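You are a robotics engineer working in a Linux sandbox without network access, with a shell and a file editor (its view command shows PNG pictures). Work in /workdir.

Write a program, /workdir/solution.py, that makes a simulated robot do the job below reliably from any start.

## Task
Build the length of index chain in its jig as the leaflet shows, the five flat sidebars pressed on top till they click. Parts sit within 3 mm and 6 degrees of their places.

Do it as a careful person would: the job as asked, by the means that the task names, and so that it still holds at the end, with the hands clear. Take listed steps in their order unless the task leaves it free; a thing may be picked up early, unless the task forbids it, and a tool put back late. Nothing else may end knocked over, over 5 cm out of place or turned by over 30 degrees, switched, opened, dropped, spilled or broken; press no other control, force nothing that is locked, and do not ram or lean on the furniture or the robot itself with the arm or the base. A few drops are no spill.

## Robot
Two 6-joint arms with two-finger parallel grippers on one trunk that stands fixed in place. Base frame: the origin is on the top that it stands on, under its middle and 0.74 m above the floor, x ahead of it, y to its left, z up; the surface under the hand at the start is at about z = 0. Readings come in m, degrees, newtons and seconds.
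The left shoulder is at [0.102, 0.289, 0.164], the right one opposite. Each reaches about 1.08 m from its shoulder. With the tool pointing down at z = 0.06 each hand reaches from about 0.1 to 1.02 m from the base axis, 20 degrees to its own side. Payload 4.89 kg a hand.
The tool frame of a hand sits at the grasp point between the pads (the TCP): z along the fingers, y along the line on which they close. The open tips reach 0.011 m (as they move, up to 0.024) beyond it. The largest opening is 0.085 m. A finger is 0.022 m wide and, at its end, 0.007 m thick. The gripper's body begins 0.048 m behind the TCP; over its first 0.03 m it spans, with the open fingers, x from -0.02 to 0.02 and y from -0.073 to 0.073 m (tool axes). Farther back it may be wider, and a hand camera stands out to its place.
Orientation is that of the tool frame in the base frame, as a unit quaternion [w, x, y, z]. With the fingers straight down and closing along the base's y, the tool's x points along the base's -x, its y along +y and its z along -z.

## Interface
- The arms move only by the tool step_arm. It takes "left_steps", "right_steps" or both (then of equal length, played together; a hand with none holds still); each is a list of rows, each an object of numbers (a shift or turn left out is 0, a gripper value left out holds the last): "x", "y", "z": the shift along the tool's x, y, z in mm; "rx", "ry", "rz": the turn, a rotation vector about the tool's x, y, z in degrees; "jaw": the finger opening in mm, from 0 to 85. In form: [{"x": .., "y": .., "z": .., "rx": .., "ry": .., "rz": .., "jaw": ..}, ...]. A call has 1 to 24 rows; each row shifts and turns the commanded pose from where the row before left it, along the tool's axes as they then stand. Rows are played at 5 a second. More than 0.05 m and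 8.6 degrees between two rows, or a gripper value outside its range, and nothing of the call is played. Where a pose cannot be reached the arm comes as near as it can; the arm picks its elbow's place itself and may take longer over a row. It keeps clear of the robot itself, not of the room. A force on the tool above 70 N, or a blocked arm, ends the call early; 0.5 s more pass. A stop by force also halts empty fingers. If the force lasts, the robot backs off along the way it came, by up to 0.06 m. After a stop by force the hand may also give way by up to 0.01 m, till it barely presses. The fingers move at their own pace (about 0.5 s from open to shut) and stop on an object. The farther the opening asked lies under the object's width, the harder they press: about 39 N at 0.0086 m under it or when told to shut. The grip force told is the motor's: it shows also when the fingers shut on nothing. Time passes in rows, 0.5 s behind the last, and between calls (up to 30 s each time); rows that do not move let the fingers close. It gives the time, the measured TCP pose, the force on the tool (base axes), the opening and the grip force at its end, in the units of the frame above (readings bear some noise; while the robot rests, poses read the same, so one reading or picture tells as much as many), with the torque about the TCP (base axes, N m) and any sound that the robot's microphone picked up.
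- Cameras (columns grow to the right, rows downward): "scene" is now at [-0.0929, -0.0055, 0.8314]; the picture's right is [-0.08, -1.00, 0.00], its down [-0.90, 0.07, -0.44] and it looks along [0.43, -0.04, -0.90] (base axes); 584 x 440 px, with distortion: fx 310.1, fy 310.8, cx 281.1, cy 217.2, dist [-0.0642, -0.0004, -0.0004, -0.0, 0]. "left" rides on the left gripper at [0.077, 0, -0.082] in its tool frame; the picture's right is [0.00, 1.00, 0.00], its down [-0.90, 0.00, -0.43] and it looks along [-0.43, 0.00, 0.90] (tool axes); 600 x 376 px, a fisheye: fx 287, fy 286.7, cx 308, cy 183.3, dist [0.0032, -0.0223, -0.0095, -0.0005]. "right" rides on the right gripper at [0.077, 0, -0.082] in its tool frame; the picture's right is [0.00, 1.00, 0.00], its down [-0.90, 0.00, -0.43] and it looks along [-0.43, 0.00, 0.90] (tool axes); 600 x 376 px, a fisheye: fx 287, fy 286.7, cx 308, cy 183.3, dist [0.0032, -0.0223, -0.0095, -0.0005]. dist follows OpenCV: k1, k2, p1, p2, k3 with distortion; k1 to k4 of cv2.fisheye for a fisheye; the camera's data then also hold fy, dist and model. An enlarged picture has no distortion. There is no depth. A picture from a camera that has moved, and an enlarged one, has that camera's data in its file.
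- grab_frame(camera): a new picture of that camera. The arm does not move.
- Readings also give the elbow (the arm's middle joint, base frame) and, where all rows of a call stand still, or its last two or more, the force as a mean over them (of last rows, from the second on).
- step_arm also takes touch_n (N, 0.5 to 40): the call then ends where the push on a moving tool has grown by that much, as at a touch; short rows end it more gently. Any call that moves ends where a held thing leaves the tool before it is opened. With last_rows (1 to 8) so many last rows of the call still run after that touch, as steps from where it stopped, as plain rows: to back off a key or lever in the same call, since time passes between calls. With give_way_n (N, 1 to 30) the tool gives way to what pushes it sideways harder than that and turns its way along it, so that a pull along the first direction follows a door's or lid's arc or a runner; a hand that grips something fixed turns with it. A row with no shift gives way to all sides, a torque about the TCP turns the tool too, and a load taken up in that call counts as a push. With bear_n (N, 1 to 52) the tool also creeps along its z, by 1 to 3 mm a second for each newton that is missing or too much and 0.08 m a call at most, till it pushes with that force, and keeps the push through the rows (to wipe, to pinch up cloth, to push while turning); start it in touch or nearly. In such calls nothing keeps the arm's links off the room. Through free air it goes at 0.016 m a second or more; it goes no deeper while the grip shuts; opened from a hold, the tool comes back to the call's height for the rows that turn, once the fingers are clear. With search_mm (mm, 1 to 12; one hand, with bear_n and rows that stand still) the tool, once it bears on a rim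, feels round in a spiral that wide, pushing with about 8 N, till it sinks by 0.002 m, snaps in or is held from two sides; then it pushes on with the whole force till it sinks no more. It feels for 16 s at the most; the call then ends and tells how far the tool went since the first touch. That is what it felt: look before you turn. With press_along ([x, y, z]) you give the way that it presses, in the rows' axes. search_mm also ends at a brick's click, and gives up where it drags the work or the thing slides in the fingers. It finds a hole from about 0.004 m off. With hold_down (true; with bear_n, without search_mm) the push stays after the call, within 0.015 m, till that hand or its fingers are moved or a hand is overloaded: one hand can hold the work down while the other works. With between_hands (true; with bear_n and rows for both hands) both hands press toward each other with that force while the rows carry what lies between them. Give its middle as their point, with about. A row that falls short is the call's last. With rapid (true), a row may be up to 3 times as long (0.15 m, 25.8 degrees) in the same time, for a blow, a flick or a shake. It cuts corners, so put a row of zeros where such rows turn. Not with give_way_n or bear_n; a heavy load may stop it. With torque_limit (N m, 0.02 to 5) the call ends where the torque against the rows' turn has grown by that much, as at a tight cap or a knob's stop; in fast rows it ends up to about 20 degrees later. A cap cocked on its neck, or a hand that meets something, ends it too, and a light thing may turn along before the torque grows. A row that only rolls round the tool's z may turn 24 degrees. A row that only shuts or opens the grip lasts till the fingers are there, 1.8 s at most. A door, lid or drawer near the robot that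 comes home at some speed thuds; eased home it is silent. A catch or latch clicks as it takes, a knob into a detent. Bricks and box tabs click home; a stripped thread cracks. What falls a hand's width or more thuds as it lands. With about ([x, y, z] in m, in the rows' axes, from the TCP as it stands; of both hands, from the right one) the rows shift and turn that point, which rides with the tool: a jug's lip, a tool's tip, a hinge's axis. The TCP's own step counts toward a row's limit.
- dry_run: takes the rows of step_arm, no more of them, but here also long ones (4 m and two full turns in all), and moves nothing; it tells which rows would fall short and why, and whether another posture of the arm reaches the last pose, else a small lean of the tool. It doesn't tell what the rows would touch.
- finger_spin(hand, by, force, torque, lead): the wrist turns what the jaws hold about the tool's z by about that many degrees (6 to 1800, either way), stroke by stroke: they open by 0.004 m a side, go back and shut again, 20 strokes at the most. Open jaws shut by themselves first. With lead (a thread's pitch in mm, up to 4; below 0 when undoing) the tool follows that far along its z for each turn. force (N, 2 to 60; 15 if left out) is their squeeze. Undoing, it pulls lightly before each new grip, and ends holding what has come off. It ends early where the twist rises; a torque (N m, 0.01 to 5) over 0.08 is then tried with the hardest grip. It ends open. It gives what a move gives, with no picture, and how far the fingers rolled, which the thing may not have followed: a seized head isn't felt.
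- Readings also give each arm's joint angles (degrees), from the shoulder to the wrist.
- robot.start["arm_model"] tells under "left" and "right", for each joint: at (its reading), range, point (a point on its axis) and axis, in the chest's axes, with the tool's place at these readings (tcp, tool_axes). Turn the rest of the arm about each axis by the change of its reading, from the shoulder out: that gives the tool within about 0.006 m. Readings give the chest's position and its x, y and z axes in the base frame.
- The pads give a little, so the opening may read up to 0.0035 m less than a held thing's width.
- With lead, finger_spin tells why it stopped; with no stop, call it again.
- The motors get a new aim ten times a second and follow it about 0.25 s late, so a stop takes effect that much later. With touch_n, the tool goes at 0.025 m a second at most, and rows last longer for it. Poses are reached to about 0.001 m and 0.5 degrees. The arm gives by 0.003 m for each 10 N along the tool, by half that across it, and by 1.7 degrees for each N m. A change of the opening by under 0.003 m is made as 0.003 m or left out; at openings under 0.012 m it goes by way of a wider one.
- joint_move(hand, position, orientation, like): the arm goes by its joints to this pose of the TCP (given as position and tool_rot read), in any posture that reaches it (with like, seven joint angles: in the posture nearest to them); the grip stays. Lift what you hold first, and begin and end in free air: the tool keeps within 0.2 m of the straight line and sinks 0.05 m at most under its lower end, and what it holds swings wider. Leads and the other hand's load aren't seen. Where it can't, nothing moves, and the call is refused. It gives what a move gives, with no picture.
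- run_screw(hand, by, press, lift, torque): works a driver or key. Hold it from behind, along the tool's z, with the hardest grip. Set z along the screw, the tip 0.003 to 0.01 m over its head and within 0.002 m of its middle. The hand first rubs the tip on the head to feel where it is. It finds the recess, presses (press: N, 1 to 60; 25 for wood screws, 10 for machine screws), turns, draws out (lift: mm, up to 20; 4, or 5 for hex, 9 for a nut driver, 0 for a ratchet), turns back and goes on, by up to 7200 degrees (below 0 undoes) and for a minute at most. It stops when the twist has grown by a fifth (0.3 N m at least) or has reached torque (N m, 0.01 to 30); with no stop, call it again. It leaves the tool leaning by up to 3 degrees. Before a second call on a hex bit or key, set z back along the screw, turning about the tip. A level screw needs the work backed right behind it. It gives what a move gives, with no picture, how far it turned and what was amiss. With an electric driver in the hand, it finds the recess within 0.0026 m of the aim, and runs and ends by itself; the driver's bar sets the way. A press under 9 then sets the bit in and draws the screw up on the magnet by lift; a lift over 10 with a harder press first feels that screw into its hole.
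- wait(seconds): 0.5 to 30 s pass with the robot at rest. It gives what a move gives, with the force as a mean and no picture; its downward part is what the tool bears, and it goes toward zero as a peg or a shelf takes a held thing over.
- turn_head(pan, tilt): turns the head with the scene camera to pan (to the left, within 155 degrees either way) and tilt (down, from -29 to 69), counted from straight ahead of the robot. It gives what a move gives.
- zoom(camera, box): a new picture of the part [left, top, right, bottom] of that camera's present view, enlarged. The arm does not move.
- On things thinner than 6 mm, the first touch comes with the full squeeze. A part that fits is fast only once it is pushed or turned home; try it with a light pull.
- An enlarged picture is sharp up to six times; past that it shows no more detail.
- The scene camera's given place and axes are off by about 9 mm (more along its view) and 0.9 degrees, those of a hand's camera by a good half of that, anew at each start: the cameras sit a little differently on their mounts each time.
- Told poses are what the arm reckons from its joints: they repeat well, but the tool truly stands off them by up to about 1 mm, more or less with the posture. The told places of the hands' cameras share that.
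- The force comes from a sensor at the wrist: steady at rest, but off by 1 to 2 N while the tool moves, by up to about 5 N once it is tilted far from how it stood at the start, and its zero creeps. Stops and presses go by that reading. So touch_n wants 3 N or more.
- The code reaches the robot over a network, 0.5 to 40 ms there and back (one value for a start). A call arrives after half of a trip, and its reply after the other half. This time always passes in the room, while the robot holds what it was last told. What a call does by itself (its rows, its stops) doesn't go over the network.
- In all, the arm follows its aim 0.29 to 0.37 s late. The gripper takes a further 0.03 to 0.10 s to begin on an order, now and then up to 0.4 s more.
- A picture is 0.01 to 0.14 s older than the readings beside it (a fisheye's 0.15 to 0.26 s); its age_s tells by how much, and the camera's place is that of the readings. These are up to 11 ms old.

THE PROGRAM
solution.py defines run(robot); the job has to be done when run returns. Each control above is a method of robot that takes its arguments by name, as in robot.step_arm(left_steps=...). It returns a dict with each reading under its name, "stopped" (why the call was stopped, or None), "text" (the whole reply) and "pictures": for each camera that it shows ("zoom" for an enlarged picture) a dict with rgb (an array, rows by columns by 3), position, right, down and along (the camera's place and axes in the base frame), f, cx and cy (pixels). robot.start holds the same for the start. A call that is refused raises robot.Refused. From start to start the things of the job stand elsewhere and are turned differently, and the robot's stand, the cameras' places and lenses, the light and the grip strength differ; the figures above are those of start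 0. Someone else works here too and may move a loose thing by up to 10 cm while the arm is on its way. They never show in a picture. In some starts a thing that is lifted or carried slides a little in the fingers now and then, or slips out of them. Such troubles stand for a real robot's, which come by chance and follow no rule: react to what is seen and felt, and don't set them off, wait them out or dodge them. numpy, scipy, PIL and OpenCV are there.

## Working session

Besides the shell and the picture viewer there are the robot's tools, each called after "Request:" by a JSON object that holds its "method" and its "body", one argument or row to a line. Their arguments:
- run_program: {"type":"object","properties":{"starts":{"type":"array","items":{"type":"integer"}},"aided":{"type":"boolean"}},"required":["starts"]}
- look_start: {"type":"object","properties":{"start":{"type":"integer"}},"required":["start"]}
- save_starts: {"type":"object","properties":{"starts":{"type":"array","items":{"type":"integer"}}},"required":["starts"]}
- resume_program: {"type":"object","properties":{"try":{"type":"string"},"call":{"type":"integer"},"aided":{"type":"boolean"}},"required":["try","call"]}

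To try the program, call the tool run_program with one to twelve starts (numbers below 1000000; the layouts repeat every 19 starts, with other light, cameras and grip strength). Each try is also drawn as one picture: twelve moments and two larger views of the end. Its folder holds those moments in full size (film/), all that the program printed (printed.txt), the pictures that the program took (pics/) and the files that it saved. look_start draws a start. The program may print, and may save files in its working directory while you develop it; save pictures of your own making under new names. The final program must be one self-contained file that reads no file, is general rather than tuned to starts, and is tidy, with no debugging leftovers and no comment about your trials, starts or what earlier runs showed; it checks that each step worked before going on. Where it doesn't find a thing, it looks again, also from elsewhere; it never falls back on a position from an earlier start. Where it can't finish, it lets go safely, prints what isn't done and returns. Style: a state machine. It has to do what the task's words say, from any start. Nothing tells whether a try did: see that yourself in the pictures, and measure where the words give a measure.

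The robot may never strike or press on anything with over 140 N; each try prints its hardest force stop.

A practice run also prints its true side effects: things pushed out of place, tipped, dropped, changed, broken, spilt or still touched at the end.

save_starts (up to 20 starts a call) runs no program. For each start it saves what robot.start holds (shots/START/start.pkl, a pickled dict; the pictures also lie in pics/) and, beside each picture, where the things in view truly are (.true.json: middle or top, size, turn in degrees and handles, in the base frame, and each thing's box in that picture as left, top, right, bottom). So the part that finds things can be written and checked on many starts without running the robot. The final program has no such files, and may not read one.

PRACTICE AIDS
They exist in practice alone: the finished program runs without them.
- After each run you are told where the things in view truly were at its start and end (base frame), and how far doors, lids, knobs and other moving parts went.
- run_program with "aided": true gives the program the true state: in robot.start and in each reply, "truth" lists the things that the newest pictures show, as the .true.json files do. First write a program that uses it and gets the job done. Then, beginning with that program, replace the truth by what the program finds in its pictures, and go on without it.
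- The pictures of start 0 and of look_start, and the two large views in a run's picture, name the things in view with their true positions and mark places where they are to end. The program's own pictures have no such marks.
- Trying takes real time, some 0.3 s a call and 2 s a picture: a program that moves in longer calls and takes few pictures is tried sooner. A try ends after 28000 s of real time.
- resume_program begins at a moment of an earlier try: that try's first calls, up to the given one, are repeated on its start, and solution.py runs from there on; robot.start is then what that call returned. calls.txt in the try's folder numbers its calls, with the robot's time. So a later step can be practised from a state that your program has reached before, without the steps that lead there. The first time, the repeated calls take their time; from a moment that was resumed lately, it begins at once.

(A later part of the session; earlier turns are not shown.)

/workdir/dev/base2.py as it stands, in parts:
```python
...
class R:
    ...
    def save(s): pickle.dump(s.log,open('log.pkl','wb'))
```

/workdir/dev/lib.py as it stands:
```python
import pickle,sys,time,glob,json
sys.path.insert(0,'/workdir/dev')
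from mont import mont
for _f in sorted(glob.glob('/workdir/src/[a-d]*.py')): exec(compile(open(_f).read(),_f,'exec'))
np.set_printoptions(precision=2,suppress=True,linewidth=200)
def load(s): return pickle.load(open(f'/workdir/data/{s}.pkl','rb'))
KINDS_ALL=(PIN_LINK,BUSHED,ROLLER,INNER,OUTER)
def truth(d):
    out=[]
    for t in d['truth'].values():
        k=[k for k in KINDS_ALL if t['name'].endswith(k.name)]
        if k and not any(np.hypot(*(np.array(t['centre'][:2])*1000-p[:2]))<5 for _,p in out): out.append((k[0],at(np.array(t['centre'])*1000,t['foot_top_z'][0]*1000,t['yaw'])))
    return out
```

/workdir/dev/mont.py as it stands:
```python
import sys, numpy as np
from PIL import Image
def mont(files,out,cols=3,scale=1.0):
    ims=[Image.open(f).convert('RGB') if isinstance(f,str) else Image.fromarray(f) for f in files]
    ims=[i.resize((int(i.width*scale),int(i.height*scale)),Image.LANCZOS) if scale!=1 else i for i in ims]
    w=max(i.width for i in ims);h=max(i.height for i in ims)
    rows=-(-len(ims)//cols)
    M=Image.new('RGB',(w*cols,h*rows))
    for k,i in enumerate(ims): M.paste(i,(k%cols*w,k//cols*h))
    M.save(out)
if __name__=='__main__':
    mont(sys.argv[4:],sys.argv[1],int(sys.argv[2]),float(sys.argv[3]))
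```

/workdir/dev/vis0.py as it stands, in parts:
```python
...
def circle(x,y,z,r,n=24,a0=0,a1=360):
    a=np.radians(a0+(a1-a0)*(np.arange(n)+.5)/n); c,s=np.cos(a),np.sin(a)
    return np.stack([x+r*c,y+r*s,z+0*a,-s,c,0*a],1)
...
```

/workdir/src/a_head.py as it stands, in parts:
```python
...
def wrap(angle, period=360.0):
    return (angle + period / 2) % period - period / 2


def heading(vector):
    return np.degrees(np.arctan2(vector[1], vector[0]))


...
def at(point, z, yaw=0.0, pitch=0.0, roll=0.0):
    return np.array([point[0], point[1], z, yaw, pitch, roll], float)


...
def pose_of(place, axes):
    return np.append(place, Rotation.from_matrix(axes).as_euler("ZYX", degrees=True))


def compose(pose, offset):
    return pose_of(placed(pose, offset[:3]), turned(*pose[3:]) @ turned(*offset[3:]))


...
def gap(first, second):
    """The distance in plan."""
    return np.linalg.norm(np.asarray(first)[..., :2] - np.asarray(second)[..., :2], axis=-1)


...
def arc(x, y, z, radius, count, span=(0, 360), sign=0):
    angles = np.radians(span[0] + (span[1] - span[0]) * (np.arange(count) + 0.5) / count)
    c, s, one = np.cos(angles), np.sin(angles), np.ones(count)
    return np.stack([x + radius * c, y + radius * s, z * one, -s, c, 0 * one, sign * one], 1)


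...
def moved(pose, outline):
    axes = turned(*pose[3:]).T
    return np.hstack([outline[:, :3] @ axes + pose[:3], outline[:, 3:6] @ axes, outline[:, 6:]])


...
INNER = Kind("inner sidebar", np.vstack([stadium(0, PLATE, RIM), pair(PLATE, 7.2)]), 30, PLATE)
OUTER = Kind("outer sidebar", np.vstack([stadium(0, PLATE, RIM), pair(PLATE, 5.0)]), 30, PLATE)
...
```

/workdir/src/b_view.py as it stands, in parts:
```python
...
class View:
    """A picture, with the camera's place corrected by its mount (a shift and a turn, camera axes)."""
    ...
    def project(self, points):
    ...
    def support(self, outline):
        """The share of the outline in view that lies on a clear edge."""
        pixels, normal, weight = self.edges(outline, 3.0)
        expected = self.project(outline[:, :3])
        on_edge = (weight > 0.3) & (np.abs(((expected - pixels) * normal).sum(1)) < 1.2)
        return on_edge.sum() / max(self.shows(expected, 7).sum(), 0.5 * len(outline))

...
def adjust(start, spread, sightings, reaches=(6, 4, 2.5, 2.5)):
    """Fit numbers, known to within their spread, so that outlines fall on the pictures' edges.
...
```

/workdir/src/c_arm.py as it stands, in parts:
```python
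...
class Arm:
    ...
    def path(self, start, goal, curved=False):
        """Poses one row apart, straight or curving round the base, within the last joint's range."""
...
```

```bash
cd /workdir; cat runs/015_start0/printed.txt | cut -c1-260; python3 - <<'E'
exec(open('/workdir/dev/lib.py').read())
for s in range(19):
    st=pickle.load(open(f'shots/{s}/start.pkl','rb'))
    b={n:((np.array(st['arm_model'][n]['point'][0])+st['chest position'])*1000) for n in('left','right')}
    T=truth(load(s)); r=sorted((round(float(gap(q,b['right']))),q[[0,1,3]].round().tolist(),round(float(wrap(q[3]-heading(q[:2]-b['right'][:2]),180)))) for k,q in T if k in(INNER,OUTER))
    print(s,b['left'].round(),b['right'].round(),r[:2])
E
```

```text
True
[-167.5, 12.4, 0.0, 35.5, 47.8, 90.0, 0.0] [-0.0279, -0.446, 0.5791]
jaw 42 False
 radial closing -30 [(120, '2ot62'), (135, '2ot51'), (150, '2ro34'), (165, '2ro37'), (180, '2ro39')]
 radial closing -10 [(120, '2ot15'), (135, '2ot7'), (150, '1ot26'), (165, '1ro10'), (180, '1ro5')]
 radial closing 30 [(120, '2ot11'), (135, '1ot27'), (150, '1ot6'), (165, '0ro7'), (180, 'OK')]
 radial closing 60 [(120, '2ot20'), (135, '2ot5'), (150, '1ot4'), (165, '0ro12'), (180, 'OK')]
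 tangential closing [(100, '1ot51'), (110, '1ot41'), (120, '1ot31'), (135, '1ot11')]
jaw 42 True
 radial closing -30 [(120, '2ot62'), (135, '2ot51'), (150, '2ro34'), (165, '2ro37'), (180, '2ro39')]
 radial closing -10 [(120, '2ot9'), (135, '1ot32'), (150, '1ot18'), (165, '1ro10'), (180, '1ro5')]
 radial closing 30 [(120, '1ot29'), (135, '1ot11'), (150, '0ro15'), (165, 'OK'), (180, 'OK')]
 radial closing 60 [(120, '1ot24'), (135, '1ot6'), (150, '0ro19'), (165, 'OK'), (180, 'OK')]
 tangential closing [(100, '1ot51'), (110, '1ot41'), (120, '1ot31'), (135, '1ot11')]
jaw 0 True
 radial closing -30 [(120, '2ot62'), (135, '2ot51'), (150, '2ro34'), (165, '2ro37'), (180, '2ro39')]
 radial closing -10 [(120, '2ot8'), (135, '1ot29'), (150, '1ro14'), (165, '1ro10'), (180, '1ro5')]
 radial closing 30 [(120, '1ot25'), (135, '1ot6'), (150, 'OK'), (165, 'OK'), (180, 'OK')]
 radial closing 60 [(120, '1ot21'), (135, '0ot72'), (150, 'OK'), (165, 'OK'), (180, 'OK')]
 tangential closing [(100, '1ot51'), (110, '1ot41'), (120, '1ot31'), (135, '1ot11')]
(165, -354) 84 0 [(0, 0, '1ot33'), (0, 5, '0ro54'), (0, 10, '0ro34'), (15, 0, '0ro35'), (15, 5, '0ro20'), (15, 10, '0ro10'), (30, 0, '0ro12'), (30, 5, 'OK'), (30, 10, 'OK')]
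(165, -354) 84 25 [(0, 0, '0ot53'), (0, 5, '0ro10'), (0, 10, 'OK'), (15, 0, 'OK'), (15, 5, 'OK'), (15, 10, 'OK'), (30, 0, 'OK'), (30, 5, 'OK'), (30, 10, 'OK')]
(165, -354) -96 0 [(0, 0, '1ot5'), (0, 5, '0ro53'), (0, 10, '0ro36'), (15, 0, '0ro36'), (15, 5, '0ro20'), (15, 10, '0ro10'), (30, 0, '0ro12'), (30, 5, 'OK'), (30, 10, 'OK')]
(165, -354) -96 25 [(0, 0, '0ro18'), (0, 5, '0ro12'), (0, 10, 'OK'), (15, 0, 'OK'), (15, 5, 'OK'), (15, 10, 'OK'), (30, 0, 'OK'), (30, 5, 'OK'), (30, 10, 'OK')]
(201, -444) 86 0 [(0, 0, '1ot29'), (0, 5, '1ro4'), (0, 10, '0ro7'), (15, 0, '1ot6'), (15, 5, '0ro16'), (15, 10, '0ro9'), (30, 0, '0ro26'), (30, 5, '0ro17'), (30, 10, '0ro9')]
(201, -444) 86 25 [(0, 0, '1ot16'), (0, 5, '0ro13'), (0, 10, '0ro7'), (15, 0, '0ro17'), (15, 5, '0ro10'), (15, 10, 'OK'), (30, 0, '0ro9'), (30, 5, 'OK'), (30, 10, 'OK')]
(201, -444) -94 0 [(0, 0, '1ot34'), (0, 5, '0ro71'), (0, 10, '0ro7'), (15, 0, '1ot9'), (15, 5, '0ro16'), (15, 10, '0ro9'), (30, 0, '0ro26'), (30, 5, '0ro17'), (30, 10, '0ro9')]
(201, -444) -94 25 [(0, 0, '1ot21'), (0, 5, '0ro13'), (0, 10, '0ro7'), (15, 0, '0ro16'), (15, 5, '0ro10'), (15, 10, 'OK'), (30, 0, '0ro9'), (30, 5, 'OK'), (30, 10, 'OK')]
(226, -520) 108 0 [(0, 0, '2ro40'), (0, 5, '2t 39'), (0, 10, '3t 21'), (15, 0, '1ro12'), (15, 5, '1t 5'), (15, 10, 'OK'), (30, 0, '1ot25'), (30, 5, '1t 5'), (30, 10, 'OK')]
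(226, -520) 108 25 [(0, 0, '2ro19'), (0, 5, '2ro8'), (0, 10, '2t 9'), (15, 0, '1ot24'), (15, 5, '1t 4'), (15, 10, 'OK'), (30, 0, '1ot29'), (30, 5, '1t 8'), (30, 10, 'OK')]
(226, -520) -72 0 [(0, 0, '2ro46'), (0, 5, '2t 30'), (0, 10, '2t 27'), (15, 0, '1ro16'), (15, 5, '0ro48'), (15, 10, 'OK'), (30, 0, '1ot41'), (30, 5, 'OK'), (30, 10, 'OK')]
(226, -520) -72 25 [(0, 0, '2ro24'), (0, 5, '2ro4'), (0, 10, '1t 26'), (15, 0, '1ot32'), (15, 5, '0ro6'), (15, 10, 'OK'), (30, 0, '1ot40'), (30, 5, '1ot13'), (30, 10, 'OK')]
(84, 12) 79 0 [(0, 0, '0ro45'), (0, 5, '0ro32'), (0, 10, 'OK'), (15, 0, '0ro7'), (15, 5, 'OK'), (15, 10, 'OK'), (30, 0, '0ro70'), (30, 5, 'OK'), (30, 10, 'OK')]
(84, 12) 79 25 [(0, 0, '0ro4'), (0, 5, 'OK'), (0, 10, 'OK'), (15, 0, 'OK'), (15, 5, 'OK'), (15, 10, 'OK'), (30, 0, '1ro11'), (30, 5, '0ro69'), (30, 10, 'OK')]
(84, 12) -101 0 [(0, 0, '0ro45'), (0, 5, '0ro34'), (0, 10, 'OK'), (15, 0, '0ro19'), (15, 5, 'OK'), (15, 10, 'OK'), (30, 0, '0ro70'), (30, 5, 'OK'), (30, 10, 'OK')]
(84, 12) -101 25 [(0, 0, '0ro4'), (0, 5, 'OK'), (0, 10, 'OK'), (15, 0, 'OK'), (15, 5, 'OK'), (15, 10, 'OK'), (30, 0, '1ro15'), (30, 5, '0ro69'), (30, 10, 'OK')]
0 [ 60. 420. 164.] [  60. -420.  164.] [(124, [165.0, -354.0, -96.0], 52), (176, [225.0, -360.0, -96.0], 64)]
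1 [ 60. 420. 164.] [  60. -420.  164.] [(294, [354.0, -425.0, -106.0], 75), (352, [411.0, -441.0, -106.0], 77)]
2 [ 60. 420. 164.] [  60. -420.  164.] [(244, [303.0, -395.0, -95.0], 79), (303, [362.0, -400.0, -95.0], 81)]
3 [ 60. 420. 164.] [  60. -420.  164.] [(214, [274.0, -411.0, -93.0], 85), (274, [334.0, -414.0, -93.0], 86)]
4 [ 60. 420. 164.] [  60. -420.  164.] [(271, [328.0, -380.0, -81.0], -89), (331, [387.0, -371.0, -81.0], -90)]
5 [ 60. 420. 164.] [  60. -420.  164.] [(312, [359.0, -508.0, -65.0], -49), (359, [413.0, -483.0, -65.0], -55)]
6 [ 60. 420. 164.] [  60. -420.  164.] [(371, [409.0, -296.0, -111.0], 49), (418, [465.0, -318.0, -111.0], 55)]
7 [ 60. 420. 164.] [  60. -420.  164.] [(280, [340.0, -412.0, -67.0], -69), (336, [395.0, -389.0, -67.0], -72)]
8 [ 60. 420. 164.] [  60. -420.  164.] [(143, [201.0, -444.0, -94.0], -84), (203, [261.0, -448.0, -94.0], -86)]
9 [ 60. 420. 164.] [  60. -420.  164.] [(335, [395.0, -433.0, -95.0], 87), (395, [455.0, -438.0, -95.0], 88)]
10 [ 60. 420. 164.] [  60. -420.  164.] [(202, [229.0, -310.0, -107.0], 40), (245, [287.0, -328.0, -107.0], 51)]
11 [ 60. 420. 164.] [  60. -420.  164.] [(194, [226.0, -520.0, -72.0], -41), (237, [283.0, -501.0, -72.0], -52)]
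12 [ 60. 420. 164.] [  60. -420.  164.] [(265, [324.0, -435.0, -98.0], 85), (325, [384.0, -443.0, -98.0], 86)]
13 [ 60. 420. 164.] [  60. -420.  164.] [(214, [274.0, -420.0, -107.0], 73), (273, [332.0, -438.0, -107.0], 77)]
14 [ 60. 420. 164.] [  60. -420.  164.] [(168, [176.0, -299.0, -104.0], 30), (204, [234.0, -314.0, -104.0], 45)]
15 [ 60. 420. 164.] [  60. -420.  164.] [(165, [225.0, -420.0, -83.0], -83), (225, [285.0, -413.0, -83.0], -85)]
16 [ 60. 420. 164.] [  60. -420.  164.] [(165, [224.0, -437.0, -83.0], -77), (223, [283.0, -430.0, -83.0], -80)]
17 [ 60. 420. 164.] [  60. -420.  164.] [(251, [257.0, -265.0, -108.0], 34), (288, [314.0, -284.0, -108.0], 44)]
18 [ 60. 420. 164.] [  60. -420.  164.] [(218, [80.0, -203.0, -78.0], 17), (242, [139.0, -191.0, -78.0], 31)]
```

```bash
cd /workdir; python3 - <<'E'
import pickle
log=pickle.load(open('runs/011_start0/rec.pkl','rb'))
for n,k,r in log:
    if n=='dry_run': print({a:b for a,b in r.items()}); break
seen=set()
for n,k,r in log:
    if r.get('stopped') and r['stopped'][:25] not in seen: seen.add(r['stopped'][:25]); print(n,r['stopped'])
for n,k,r in log:
    if r.get('heard'): print(r['text'][:300], r['heard']); break
d=pickle.load(open('data/8.pkl','rb'))
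seen=set()
for r in d['reach']:
    t=r[-1]
    if t[:60] not in seen and len(seen)<6: seen.add(t[:60]); print(r[-2],t[:500]); print()
E
tail -30 runs/008_start0/printed.txt | cut -c1-220
```

```text
{'stopped': None, 'text': 'every row is in reach', 'every row is in reach': '', 'truth': [{'name': 'pin link', 'centre': [0.34, -0.084, 0.034], 'size': [0.094, 0.03, 0.043], 'yaw': -90.0, 'tilt': 0, 'foot_top_z': [0.012, 0.055]}, {'name': 'bushed sidebar', 'centre': [0.34, 0.107, 0.031], 'size': [0.094, 0.03, 0.029], 'yaw': 90.0, 'tilt': 0, 'foot_top_z': [0.017, 0.045]}, {'name': 'chain roller', 'centre': [0.34, -0.179, 0.031], 'size': [0.04, 0.04, 0.018], 'yaw': 150.0, 'tilt': 0, 'foot_top_z': [0.022, 0.04]}, {'name': 'chain roller', 'centre': [0.34, 0.139, 0.031], 'size': [0.04, 0.04, 0.018], 'yaw': 20.0, 'tilt': 0, 'foot_top_z': [0.022, 0.04]}, {'name': 'bushed sidebar', 'centre': [0.34, -0.147, 0.031], 'size': [0.094, 0.03, 0.029], 'yaw': -90.0, 'tilt': 0, 'foot_top_z': [0.017, 0.045]}, {'name': 'chain roller', 'centre': [0.34, 0.075, 0.031], 'size': [0.04, 0.04, 0.018], 'yaw': 0.0, 'tilt': 0, 'foot_top_z': [0.022, 0.04]}, {'name': 'chain roller', 'centre': [0.34, 0.011, 0.031], 'size': [0.04, 0.04, 0.018], 'yaw': 121.0, 'tilt': 0, 'foot_top_z': [0.022, 0.04]}, {'name': 'bushed sidebar', 'centre': [0.34, -0.02, 0.031], 'size': [0.094, 0.03, 0.029], 'yaw': 90.0, 'tilt': 0, 'foot_top_z': [0.017, 0.045]}, {'name': 'chain roller', 'centre': [0.34, -0.052, 0.031], 'size': [0.04, 0.04, 0.018], 'yaw': -149.0, 'tilt': 0, 'foot_top_z': [0.022, 0.04]}, {'name': 'chain roller', 'centre': [0.34, -0.115, 0.031], 'size': [0.04, 0.04, 0.018], 'yaw': -12.0, 'tilt': 0, 'foot_top_z': [0.022, 0.04]}, {'name': 'inner sidebar', 'centre': [0.165, -0.354, 0.016], 'size': [0.094, 0.03, 0.005],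 'yaw': -96.0, 'tilt': 0, 'foot_top_z': [0.014, 0.019]}, {'name': 'inner sidebar', 'centre': [0.225, -0.36, 0.016], 'size': [0.094, 0.03, 0.005], 'yaw': -96.0, 'tilt': 0, 'foot_top_z': [0.014, 0.019]}, {'name': 'inner sidebar', 'centre': [0.284, -0.366, 0.016], 'size': [0.094, 0.03, 0.005], 'yaw': -96.0, 'tilt': 0, 'foot_top_z': [0.014, 0.019]}, {'name': 'outer sidebar', 'centre': [0.344, -0.372, 0.016], 'size': [0.094, 0.03, 0.005], 'yaw': -96.0, 'tilt': 0, 'foot_top_z': [0.014, 0.019]}, {'name': 'outer sidebar', 'centre': [0.404, -0.378, 0.016], 'size': [0.094, 0.03, 0.005], 'yaw': -96.0, 'tilt': 0, 'foot_top_z': [0.014, 0.019]}, {'name': 'sidebar rest', 'centre': [0.284, -0.366, 0.007], 'size': [0.085, 0.29, 0.014], 'yaw': -96.0, 'tilt': 0, 'foot_top_z': [0.0, 0.014]}], 'pictures': {}}
step_arm stopped in row 12 (left hand): the force on the tool changed by as much as was asked; the commanded pose now lies on the row's line, as far along as the tool got
step_arm stopped in row 6 (left hand): the force on the tool changed by as much as was asked; the commanded pose now lies on the row's line, as far along as the tool got
step_arm stopped in row 10 (left hand): the force on the tool changed by as much as was asked; the commanded pose now lies on the row's line, as far along as the tool got
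time_s: 414.0
left_position: [0.3398, 0.1072, 0.0691]
left_tool_rot: [0.001, 0.707, 0.707, 0.002]
left_ft_force: [-7.0, 4.6, 29.0]
left_mean force: [-7.04, 4.68, 28.54]
left_ft_torque: [0.03, 0.09, 0.07]
left_opening: 0.0
left_grasp_force: 28.4
left_joint angles: [29.7, 2.8, 0.0, 132.3, 135.1, 90.1, snap
21 right hand would fall short: row 21 (row 21: the arm would meet the robot's body; short by 0.03 m and 0.0 degrees; no clear posture reaches the last pose from here; it does with the tool turned by [-15.0, 0.0, 0.0] degrees about the base axes)

23 right hand would fall short: row 23 (row 23: the arm would meet the robot's body; short by 0.032 m and 0.0 degrees; no clear posture reaches the last pose from here; it does with the tool turned by [15.0, 0.0, 0.0] degrees about the base axes)

21 every row is in reach

23 right hand would fall short: row 22, 23 (row 22: the arm would meet the robot's body; short by 0.025 m and 2.0 degrees; no clear posture reaches the last pose from here; it does with the tool turned by [15.0, 0.0, 2.0] degrees about the base axes)

17 right hand would fall short: row 15, 16, 17 (row 15: the arm would meet the robot's body; short by 0.05 m and 13.0 degrees; no clear posture reaches the last pose from here)

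23 right hand would fall short: row 21, 22, 23 (row 21: the arm would meet the robot's body; short by 0.05 m and 13.0 degrees; no clear posture reaches the last pose from here)

  on top True 1.2999999999999972
  bear 15 1.0999999999999943 [-0.1, -2.2, 15.3] None [] {'stopped': None, 'truth': [{'name': 'pin link', 'centre': [0.34, -0.084, 0.034], 'size': [0.094, 0.03, 0.043], 'yaw': -90.0, 'tilt': 0, 'foot_top_z': [0.012, 0.055
  bear 30 0.5999999999999943 [-2.4, -5.2, 30.0] None [] {'stopped': None, 'truth': [{'name': 'pin link', 'centre': [0.34, -0.084, 0.034], 'size': [0.094, 0.03, 0.043], 'yaw': -90.0, 'tilt': 0, 'foot_top_z': [0.012, 0.055
  bear 50 -0.20000000000000284 [-5.8, -9.0, 49.8] None ['heard: snap'] {'stopped': None, 'heard': 'snap', 'truth': [{'name': 'pin link', 'centre': [0.34, -0.084, 0.034], 'size': [0.094, 0.03, 0.043], 'yaw': -90.0, 'tilt'
Traceback (most recent call last):
  File "solution.py", line 556, in run
    try: _run(r)
         ~~~~^^^
  File "solution.py", line 538, in run
    for t,x in zip(todo[OUTER],(-PITCH,PITCH)): do(R,OUTER,t,x,NEST+BUSH+PLATE,NEST+PIN)
                                                ~~^^^^^^^^^^^^^^^^^^^^^^^^^^^^^^^^^^^^^^
  File "solution.py", line 529, in do
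    arm.rise(100,jaw=50)
    ~~~~~~~~^^^^^^^^^^^^
  File "solution.py", line 402, in rise
    self.go(at(self.aim, z, *self.aim[3:5]), jaw)
    ~~~~~~~^^^^^^^^^^^^^^^^^^^^^^^^^^^^^^^^^^^^^^
  File "solution.py", line 398, in go
    self.follow(self.path(self.aim, goal), jaw)
    ~~~~~~~~~~~^^^^^^^^^^^^^^^^^^^^^^^^^^^^^^^^
  File "solution.py", line 392, in follow
    stopped = self.play(poses, jaw, settle=2)["stopped"]
              ~~~~~~~~~^^^^^^^^^^^^^^^^^^^^^^
  File "solution.py", line 380, in play
    raise Setback(f"the {self.name} arm fell short")
<run_path>.Setback: the right arm fell short
```

```bash
cd /workdir; ls runs/008_start0/pics/*.png | tr '\n' ' ' | sed 's#runs/008_start0/pics/##g'; grep -n -A7 "^roller" runs/008_start0/printed.txt | cut -c1-170 | head -60; python3 - <<'E'
import sys,glob; sys.path.insert(0,'dev')
from mont import mont
f=sorted(glob.glob('runs/008_start0/pics/*zoom.png'))
mont(f[18:27],'tmp/a.png',3,1.0)
E
```

```text
000_left.png 000_right.png 000_scene.png 009_zoom.png 011_zoom.png 014_zoom.png 026_zoom.png 028_zoom.png 031_zoom.png 043_zoom.png 053_zoom.png 059_zoom.png 062_zoom.png 071_zoom.png 082_zoom.png 086_zoom.png 094_zoom.png 101_zoom.png 104_zoom.png 113_zoom.png 120_zoom.png 123_zoom.png 130_zoom.png 140_zoom.png 144_zoom.png 151_zoom.png 156_zoom.png 160_zoom.png 166_zoom.png 176_zoom.png 179_zoom.png 186_zoom.png 192_zoom.png 195_zoom.png 202_zoom.png 210_zoom.png 222_zoom.png 233_zoom.png 242_zoom.png 253_zoom.png 260_zoom.png 266_zoom.png 45:roller [0.473, 0.433, 0.009] t 179.6
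46-  seen [ 473.11  433.05   -0.77 -152.16   -0.      0.  ] 0.7857142857142857
47-  touch False tip 3.203994745730906 [-0.5, 0.1, 0.2]
48-  grip 39.300000000000004 38.5 [-0.6, 0.5, 0.1]
49-  guess [ -0.05   0.08 -24.37   0.     0.     0.  ] 39.300000000000004
50-  held [  0.62  -0.07 -24.77   0.     0.07  -0.61] support 0.6160714285714286
51-  hover err [-0.19 -0.34 -0.37  0.15 -0.1 ]
52-  insert False bottom 20.33300341910747 seat 21.6 [-0.8, 0.4, 2.3] [0.0, -0.09, 0.01] [-0.09 -0.84] []
--
54:roller [0.434, 0.268, 0.009] t 208.9
55-  seen [434.24 268.11  -0.92  89.24  -0.     0.  ] 0.8571428571428571
56-  touch False tip 2.503994745730907 [-0.5, 0.4, 0.0]
57-  grip 39.6 39.0 [-0.5, 0.3, 0.2]
58-  guess [ -0.03   0.31 -23.72   0.     0.     0.  ] 39.6
59-  held [  0.44  -0.04 -23.66  -0.     0.06  -0.43] support 0.6517857142857143
60-  hover err [ 0.03  0.14 -0.26 -0.01 -0.11]
61-  insert True bottom 20.638082384046367 seat 21.6 [-0.1, 0.2, 0.6] [-0.02, -0.03, -0.02] [ 0.33 -0.16] []
--
63:roller [0.197, 0.061, 0.009] t 233.9
64-  seen [197.34  60.9   -0.84 156.01  -0.    -0.  ] 0.7946428571428571
65-  touch False tip 2.803994745730904 [-0.1, 0.3, 0.1]
66-  grip 39.300000000000004 38.4 [-0.9, 0.6, -0.2]
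67-  guess [  0.63  -0.01 -24.03   0.     0.     0.  ] 39.300000000000004
68-  held [  1.04  -0.04 -24.1   -0.    -0.1   -0.43] support 0.5625
69-  hover err [ 0.01 -0.09  0.1   0.15  0.15]
70-  insert True bottom 39.69893414378839 seat 21.6 [-0.1, 0.4, 0.6] [-0.07, 0.0, 0.01] [0.21 0.41] []
--
72:roller [0.446, 0.154, 0.009] t 258.5
73-  seen [446.26 153.8   -0.52 -84.64   0.    -0.  ] 0.7767857142857143
74-  touch False tip 3.4039947457309054 [0.0, 0.5, 0.2]
75-  grip 39.6 38.4 [-0.1, 0.4, -0.3]
76-  guess [  0.09   0.29 -24.32   0.     0.     0.  ] 39.6
77-  held [  1.33  -0.   -24.94  -0.    -0.13  -0.24] support 0.6607142857142857
78-  hover err [ 0.03 -0.27  0.16 -0.01  0.27]
79-  insert True bottom 39.36171475497506 seat 21.6 [0.4, 0.4, 0.6] [-0.06, 0.05, 0.01] [0.33 0.13] []
--
81:roller [0.523, 0.241, 0.009] t 280.2
82-  seen [522.91 241.08  -0.84  74.28   0.     0.  ] 0.8035714285714286
83-  touch False tip 2.9039947457309054 [0.0, 0.1, -0.5]
84-  grip 38.800000000000004 38.3 [-0.2, 0.1, 0.0]
85-  guess [ -0.61   0.07 -24.15   0.     0.     0.  ] 38.800000000000004
86-  held [ -0.23  -0.1  -23.87  -0.    -0.34  -0.16] support 0.5267857142857143
87-  hover err [-0.08 -0.22 -0.27  0.15 -0.1 ]
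88-  insert False bottom 21.025322104813263 seat 21.6 [-0.9, 1.2, 3.8] [-0.05, -0.03, 0.02] [ 0.22 -0.12] []
--
90:roller [0.148, 0.292, 0.009] t 329.4
91-  seen [148.58 292.62  -1.22 131.82   0.     0.  ] 0.9553571428571429
92-  touch False tip 2.9039947457309054 [-0.7, 1.2, 0.8]
93-  grip 39.6 39.0 [-0.7, 1.0, 1.0]
94-  guess [ -0.2   -0.02 -24.52   0.     0.     0.  ] 39.6
95-  held [  0.25   0.03 -24.46   0.    -0.33   0.25] support 0.7678571428571429
96-  hover err [ 0.39 -0.54  0.14  0.3  -0.  ]
97-  insert True bottom 39.641423031675245 seat 21.6 [0.6, 1.3, 1.2] [-0.14, 0.04, 0.0] [ 0.49 -0.54] []
```

View /workdir/tmp/a.png

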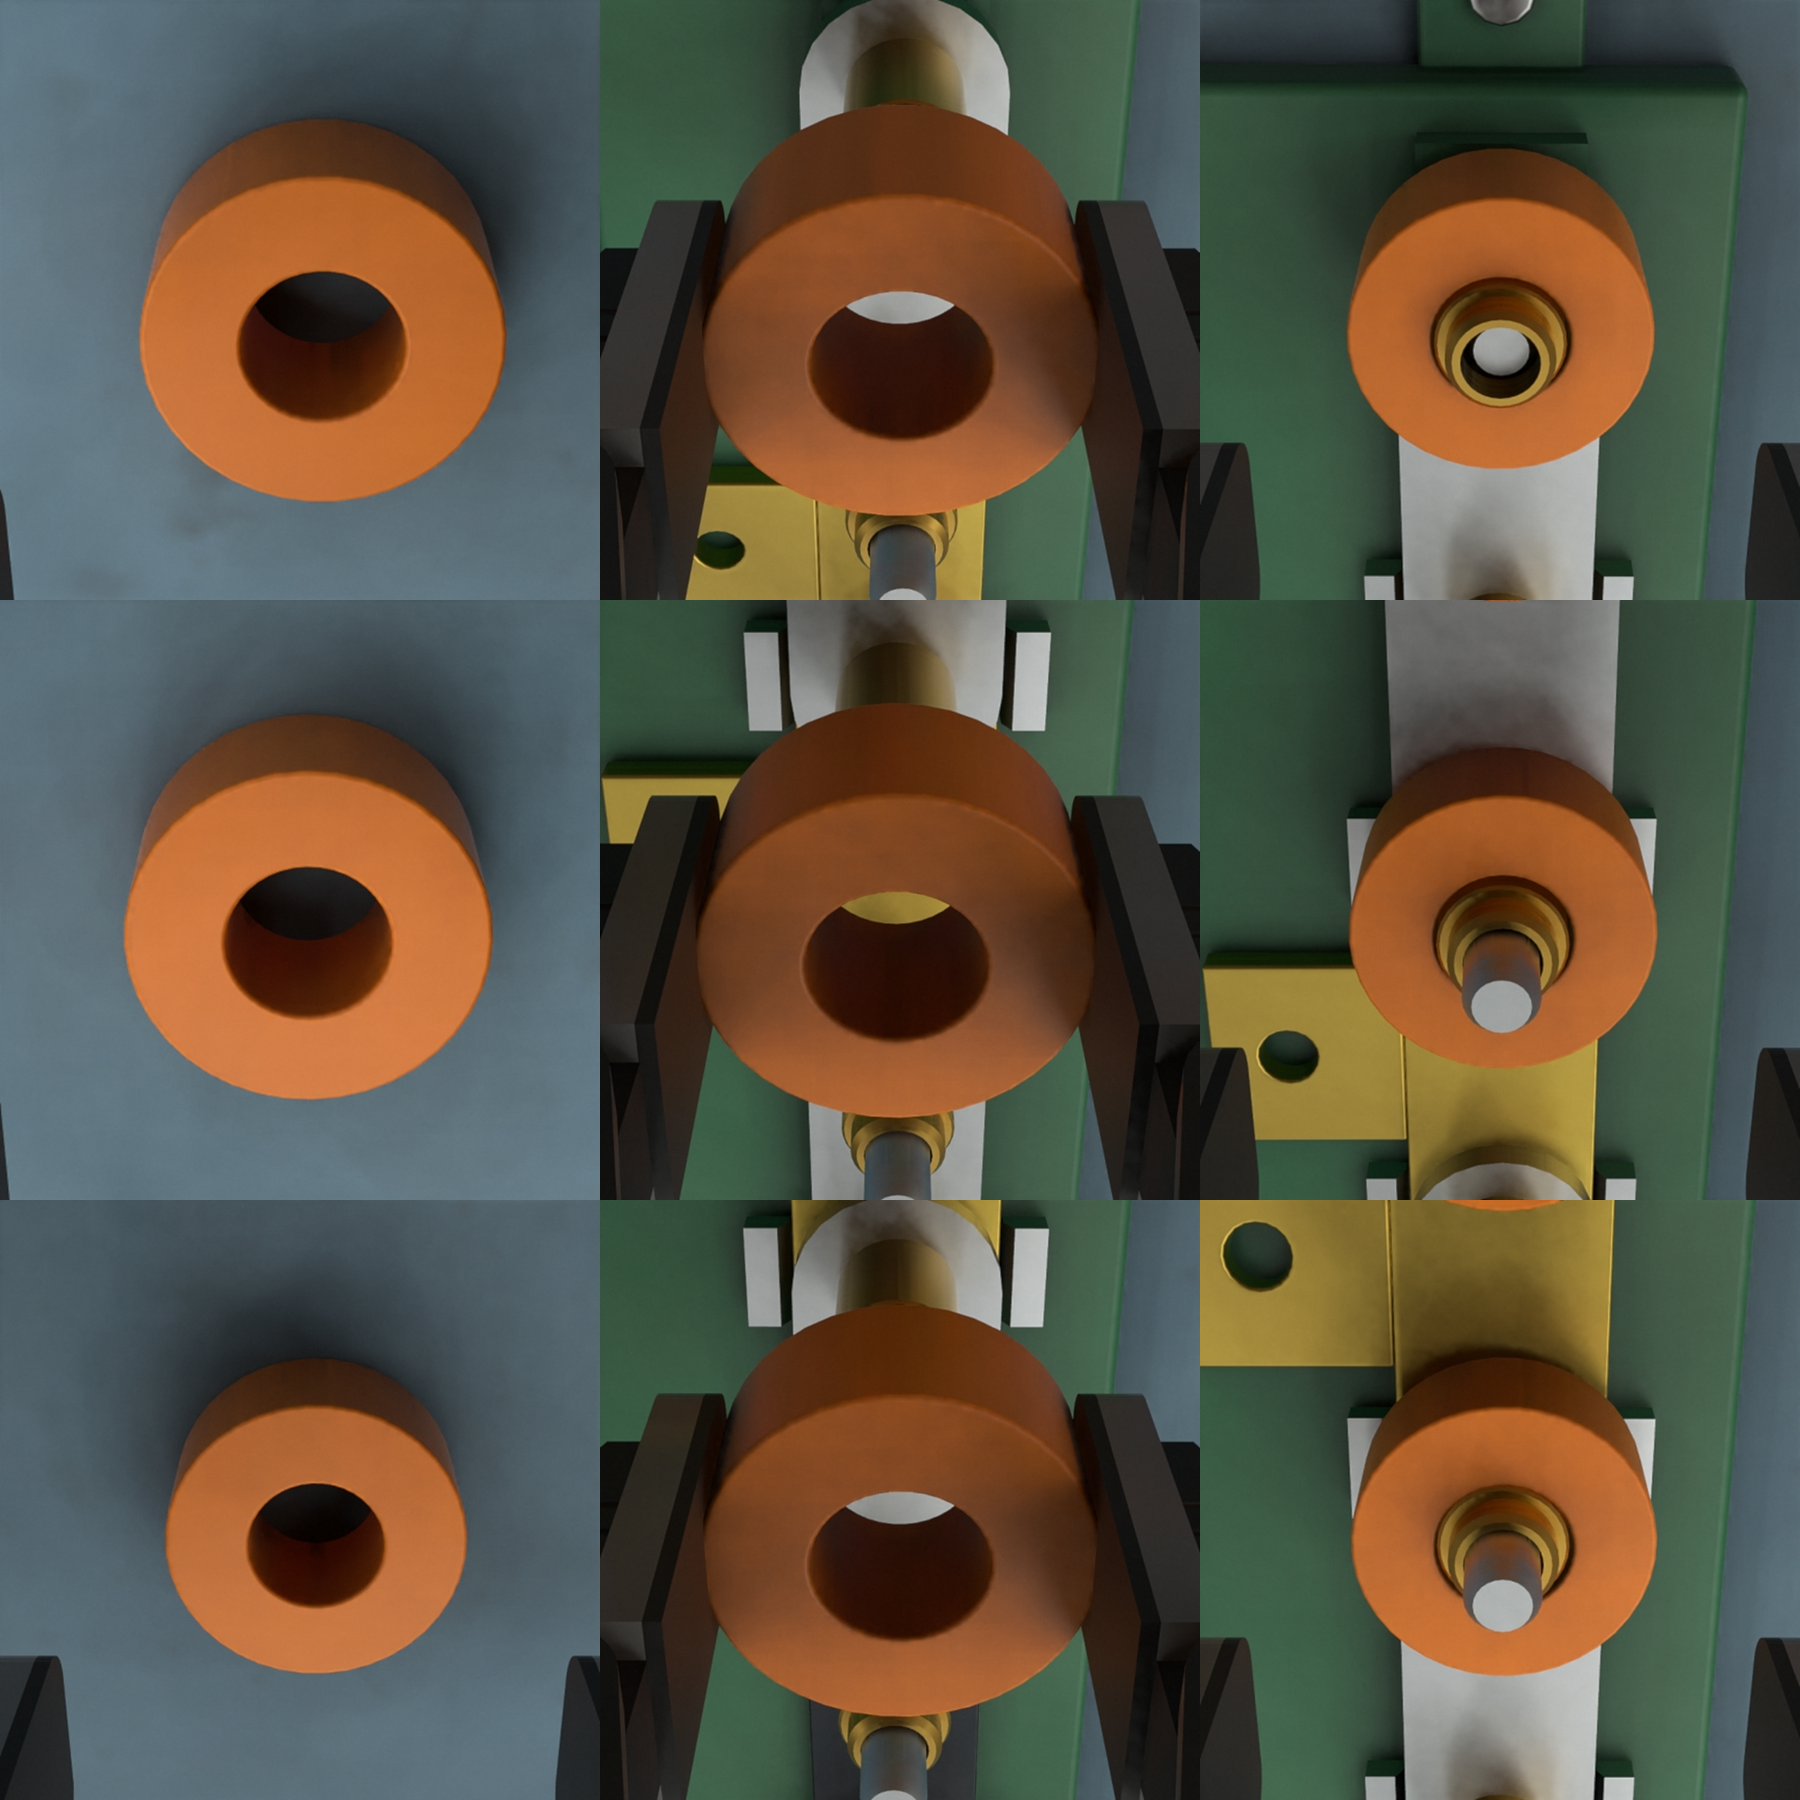

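```bash
cd /workdir; grep -n "^cal" runs/008_start0/printed.txt; cat > tmp/t10.py <<'E'
exec(open('/workdir/dev/lib.py').read())
from PIL import Image
log=pickle.load(open('runs/008_start0/rec.pkl','rb'))
st=log[0][2]
def tool(r,n):
    axes = Rotation.from_quat(np.roll(r[n+"_tool_rot"], -1)).as_matrix() * [-1, 1, -1]
    return pose_of(np.array(r[n+"_position"]) * 1000, axes)
def mount0(n):
    p=dict(st['pictures'][n],rgb=np.zeros((376,600,3))); v=View(p,np.zeros(6)); return np.append(v.told.T@(v.place-tool(st,n)[:3]),np.zeros(3))
MO={'left':mount0('left')+[-0.26, 1.24, -6.39, 0.37, 0.05, -0.02],'right':mount0('right')+[0.82, -1.96, 1.11, -0.46, -0.01, -0.26]}
files=sorted(glob.glob('runs/008_start0/pics/*zoom.png')); V=[]; last=dict(st)
for n,k,r in log:
    if n=='zoom':
        p=dict(r['pictures']['zoom'],rgb=np.array(Image.open(files[len(V)]).convert('RGB'))); t=tool(last,k['camera']); V.append((View(p,MO[k['camera']],t[:3]),t))
    elif 'left_position' in r: last=r
pickle.dump(V,open('tmp/v008.pkl','wb'))
T=[(473.1,433),(434.2,268.1),(197.3,60.9),(446.3,153.8),(522.9,241.1),(148.6,292.6)]
S=[(V[18+3*i][0],at(T[i],0,V[18+3*i][1][3])) for i in range(6)]
def shape(n): return np.vstack([arc(0,0,n[0],n[1],72),arc(0,0,n[2],n[3],40,sign=1),arc(0,0,n[4],19.84,16,(130,230))])
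n=adjust([18.2,19.7,18.2,9.05,0.3]+[0]*12,[.3,.3,.5,.3,.6]+[2]*12,lambda n:[(v,moved(p+at(n[5+2*i:],0),shape(n))) for i,(v,p) in enumerate(S)],(6,4,2.5,2.5))
print(n,[round(float(v.support(moved(p+at(n[5+2*i:],0),shape(n)))),2) for i,(v,p) in enumerate(S)])
for i in range(6):
    v,t=V[19+3*i]
    p=adjust([0,0,-24,0,0,0],(3,1,3,.01,3,1),lambda p:[(v,moved(compose(t,p),shape(n)))],(8,6,4,2.5,2.5)); print(p,round(float(v.support(moved(compose(t,p),shape(n)))),2))
    if i==0:
        o=moved(compose(t,p),shape(n)); im=cv2.resize(v.image,None,fx=2,fy=2).astype(np.uint8)
        for q in v.project(o[:,:3]): cv2.circle(im,tuple(((q+.5)*2-.5).round().astype(int)),1,(0,255,0),-1)
        Image.fromarray(im).save('tmp/a.png')
E
python3 tmp/t10.py
```

```text
4:cal left [-0.26  1.24 -6.39  0.37  0.05 -0.02] [339.56 -20.05   0.   -89.99   0.  ] [np.float64(1.0), np.float64(0.9780701754385965), np.float64(1.0)]
8:cal right [ 0.82 -1.96  1.11 -0.46 -0.01 -0.26] [340.31 -20.6    0.   -89.98   0.  ] [np.float64(1.0), np.float64(0.9734513274336283), np.float64(1.0)]
[18.12 19.72 18.25  9.08  0.36 -0.22 -0.06 -0.29 -0.01 -0.16  0.21 -0.15  0.   -0.27 -0.04 -0.17 -0.47] [0.84, 0.88, 0.95, 0.97, 0.89, 0.97]
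[ -0.47  -0.08 -23.35   0.     0.6   -0.61] 0.69
[ -0.44  -0.03 -22.44   0.    -0.31   0.11] 0.67
[  0.12  -0.03 -22.85  -0.     0.25  -0.37] 0.7
[  0.27  -0.01 -23.53   0.    -0.28   0.23] 0.73
[ -0.63  -0.09 -23.09   0.    -0.36  -0.18] 0.66
[ -0.34   0.04 -23.55  -0.    -0.27   0.24] 0.7
```

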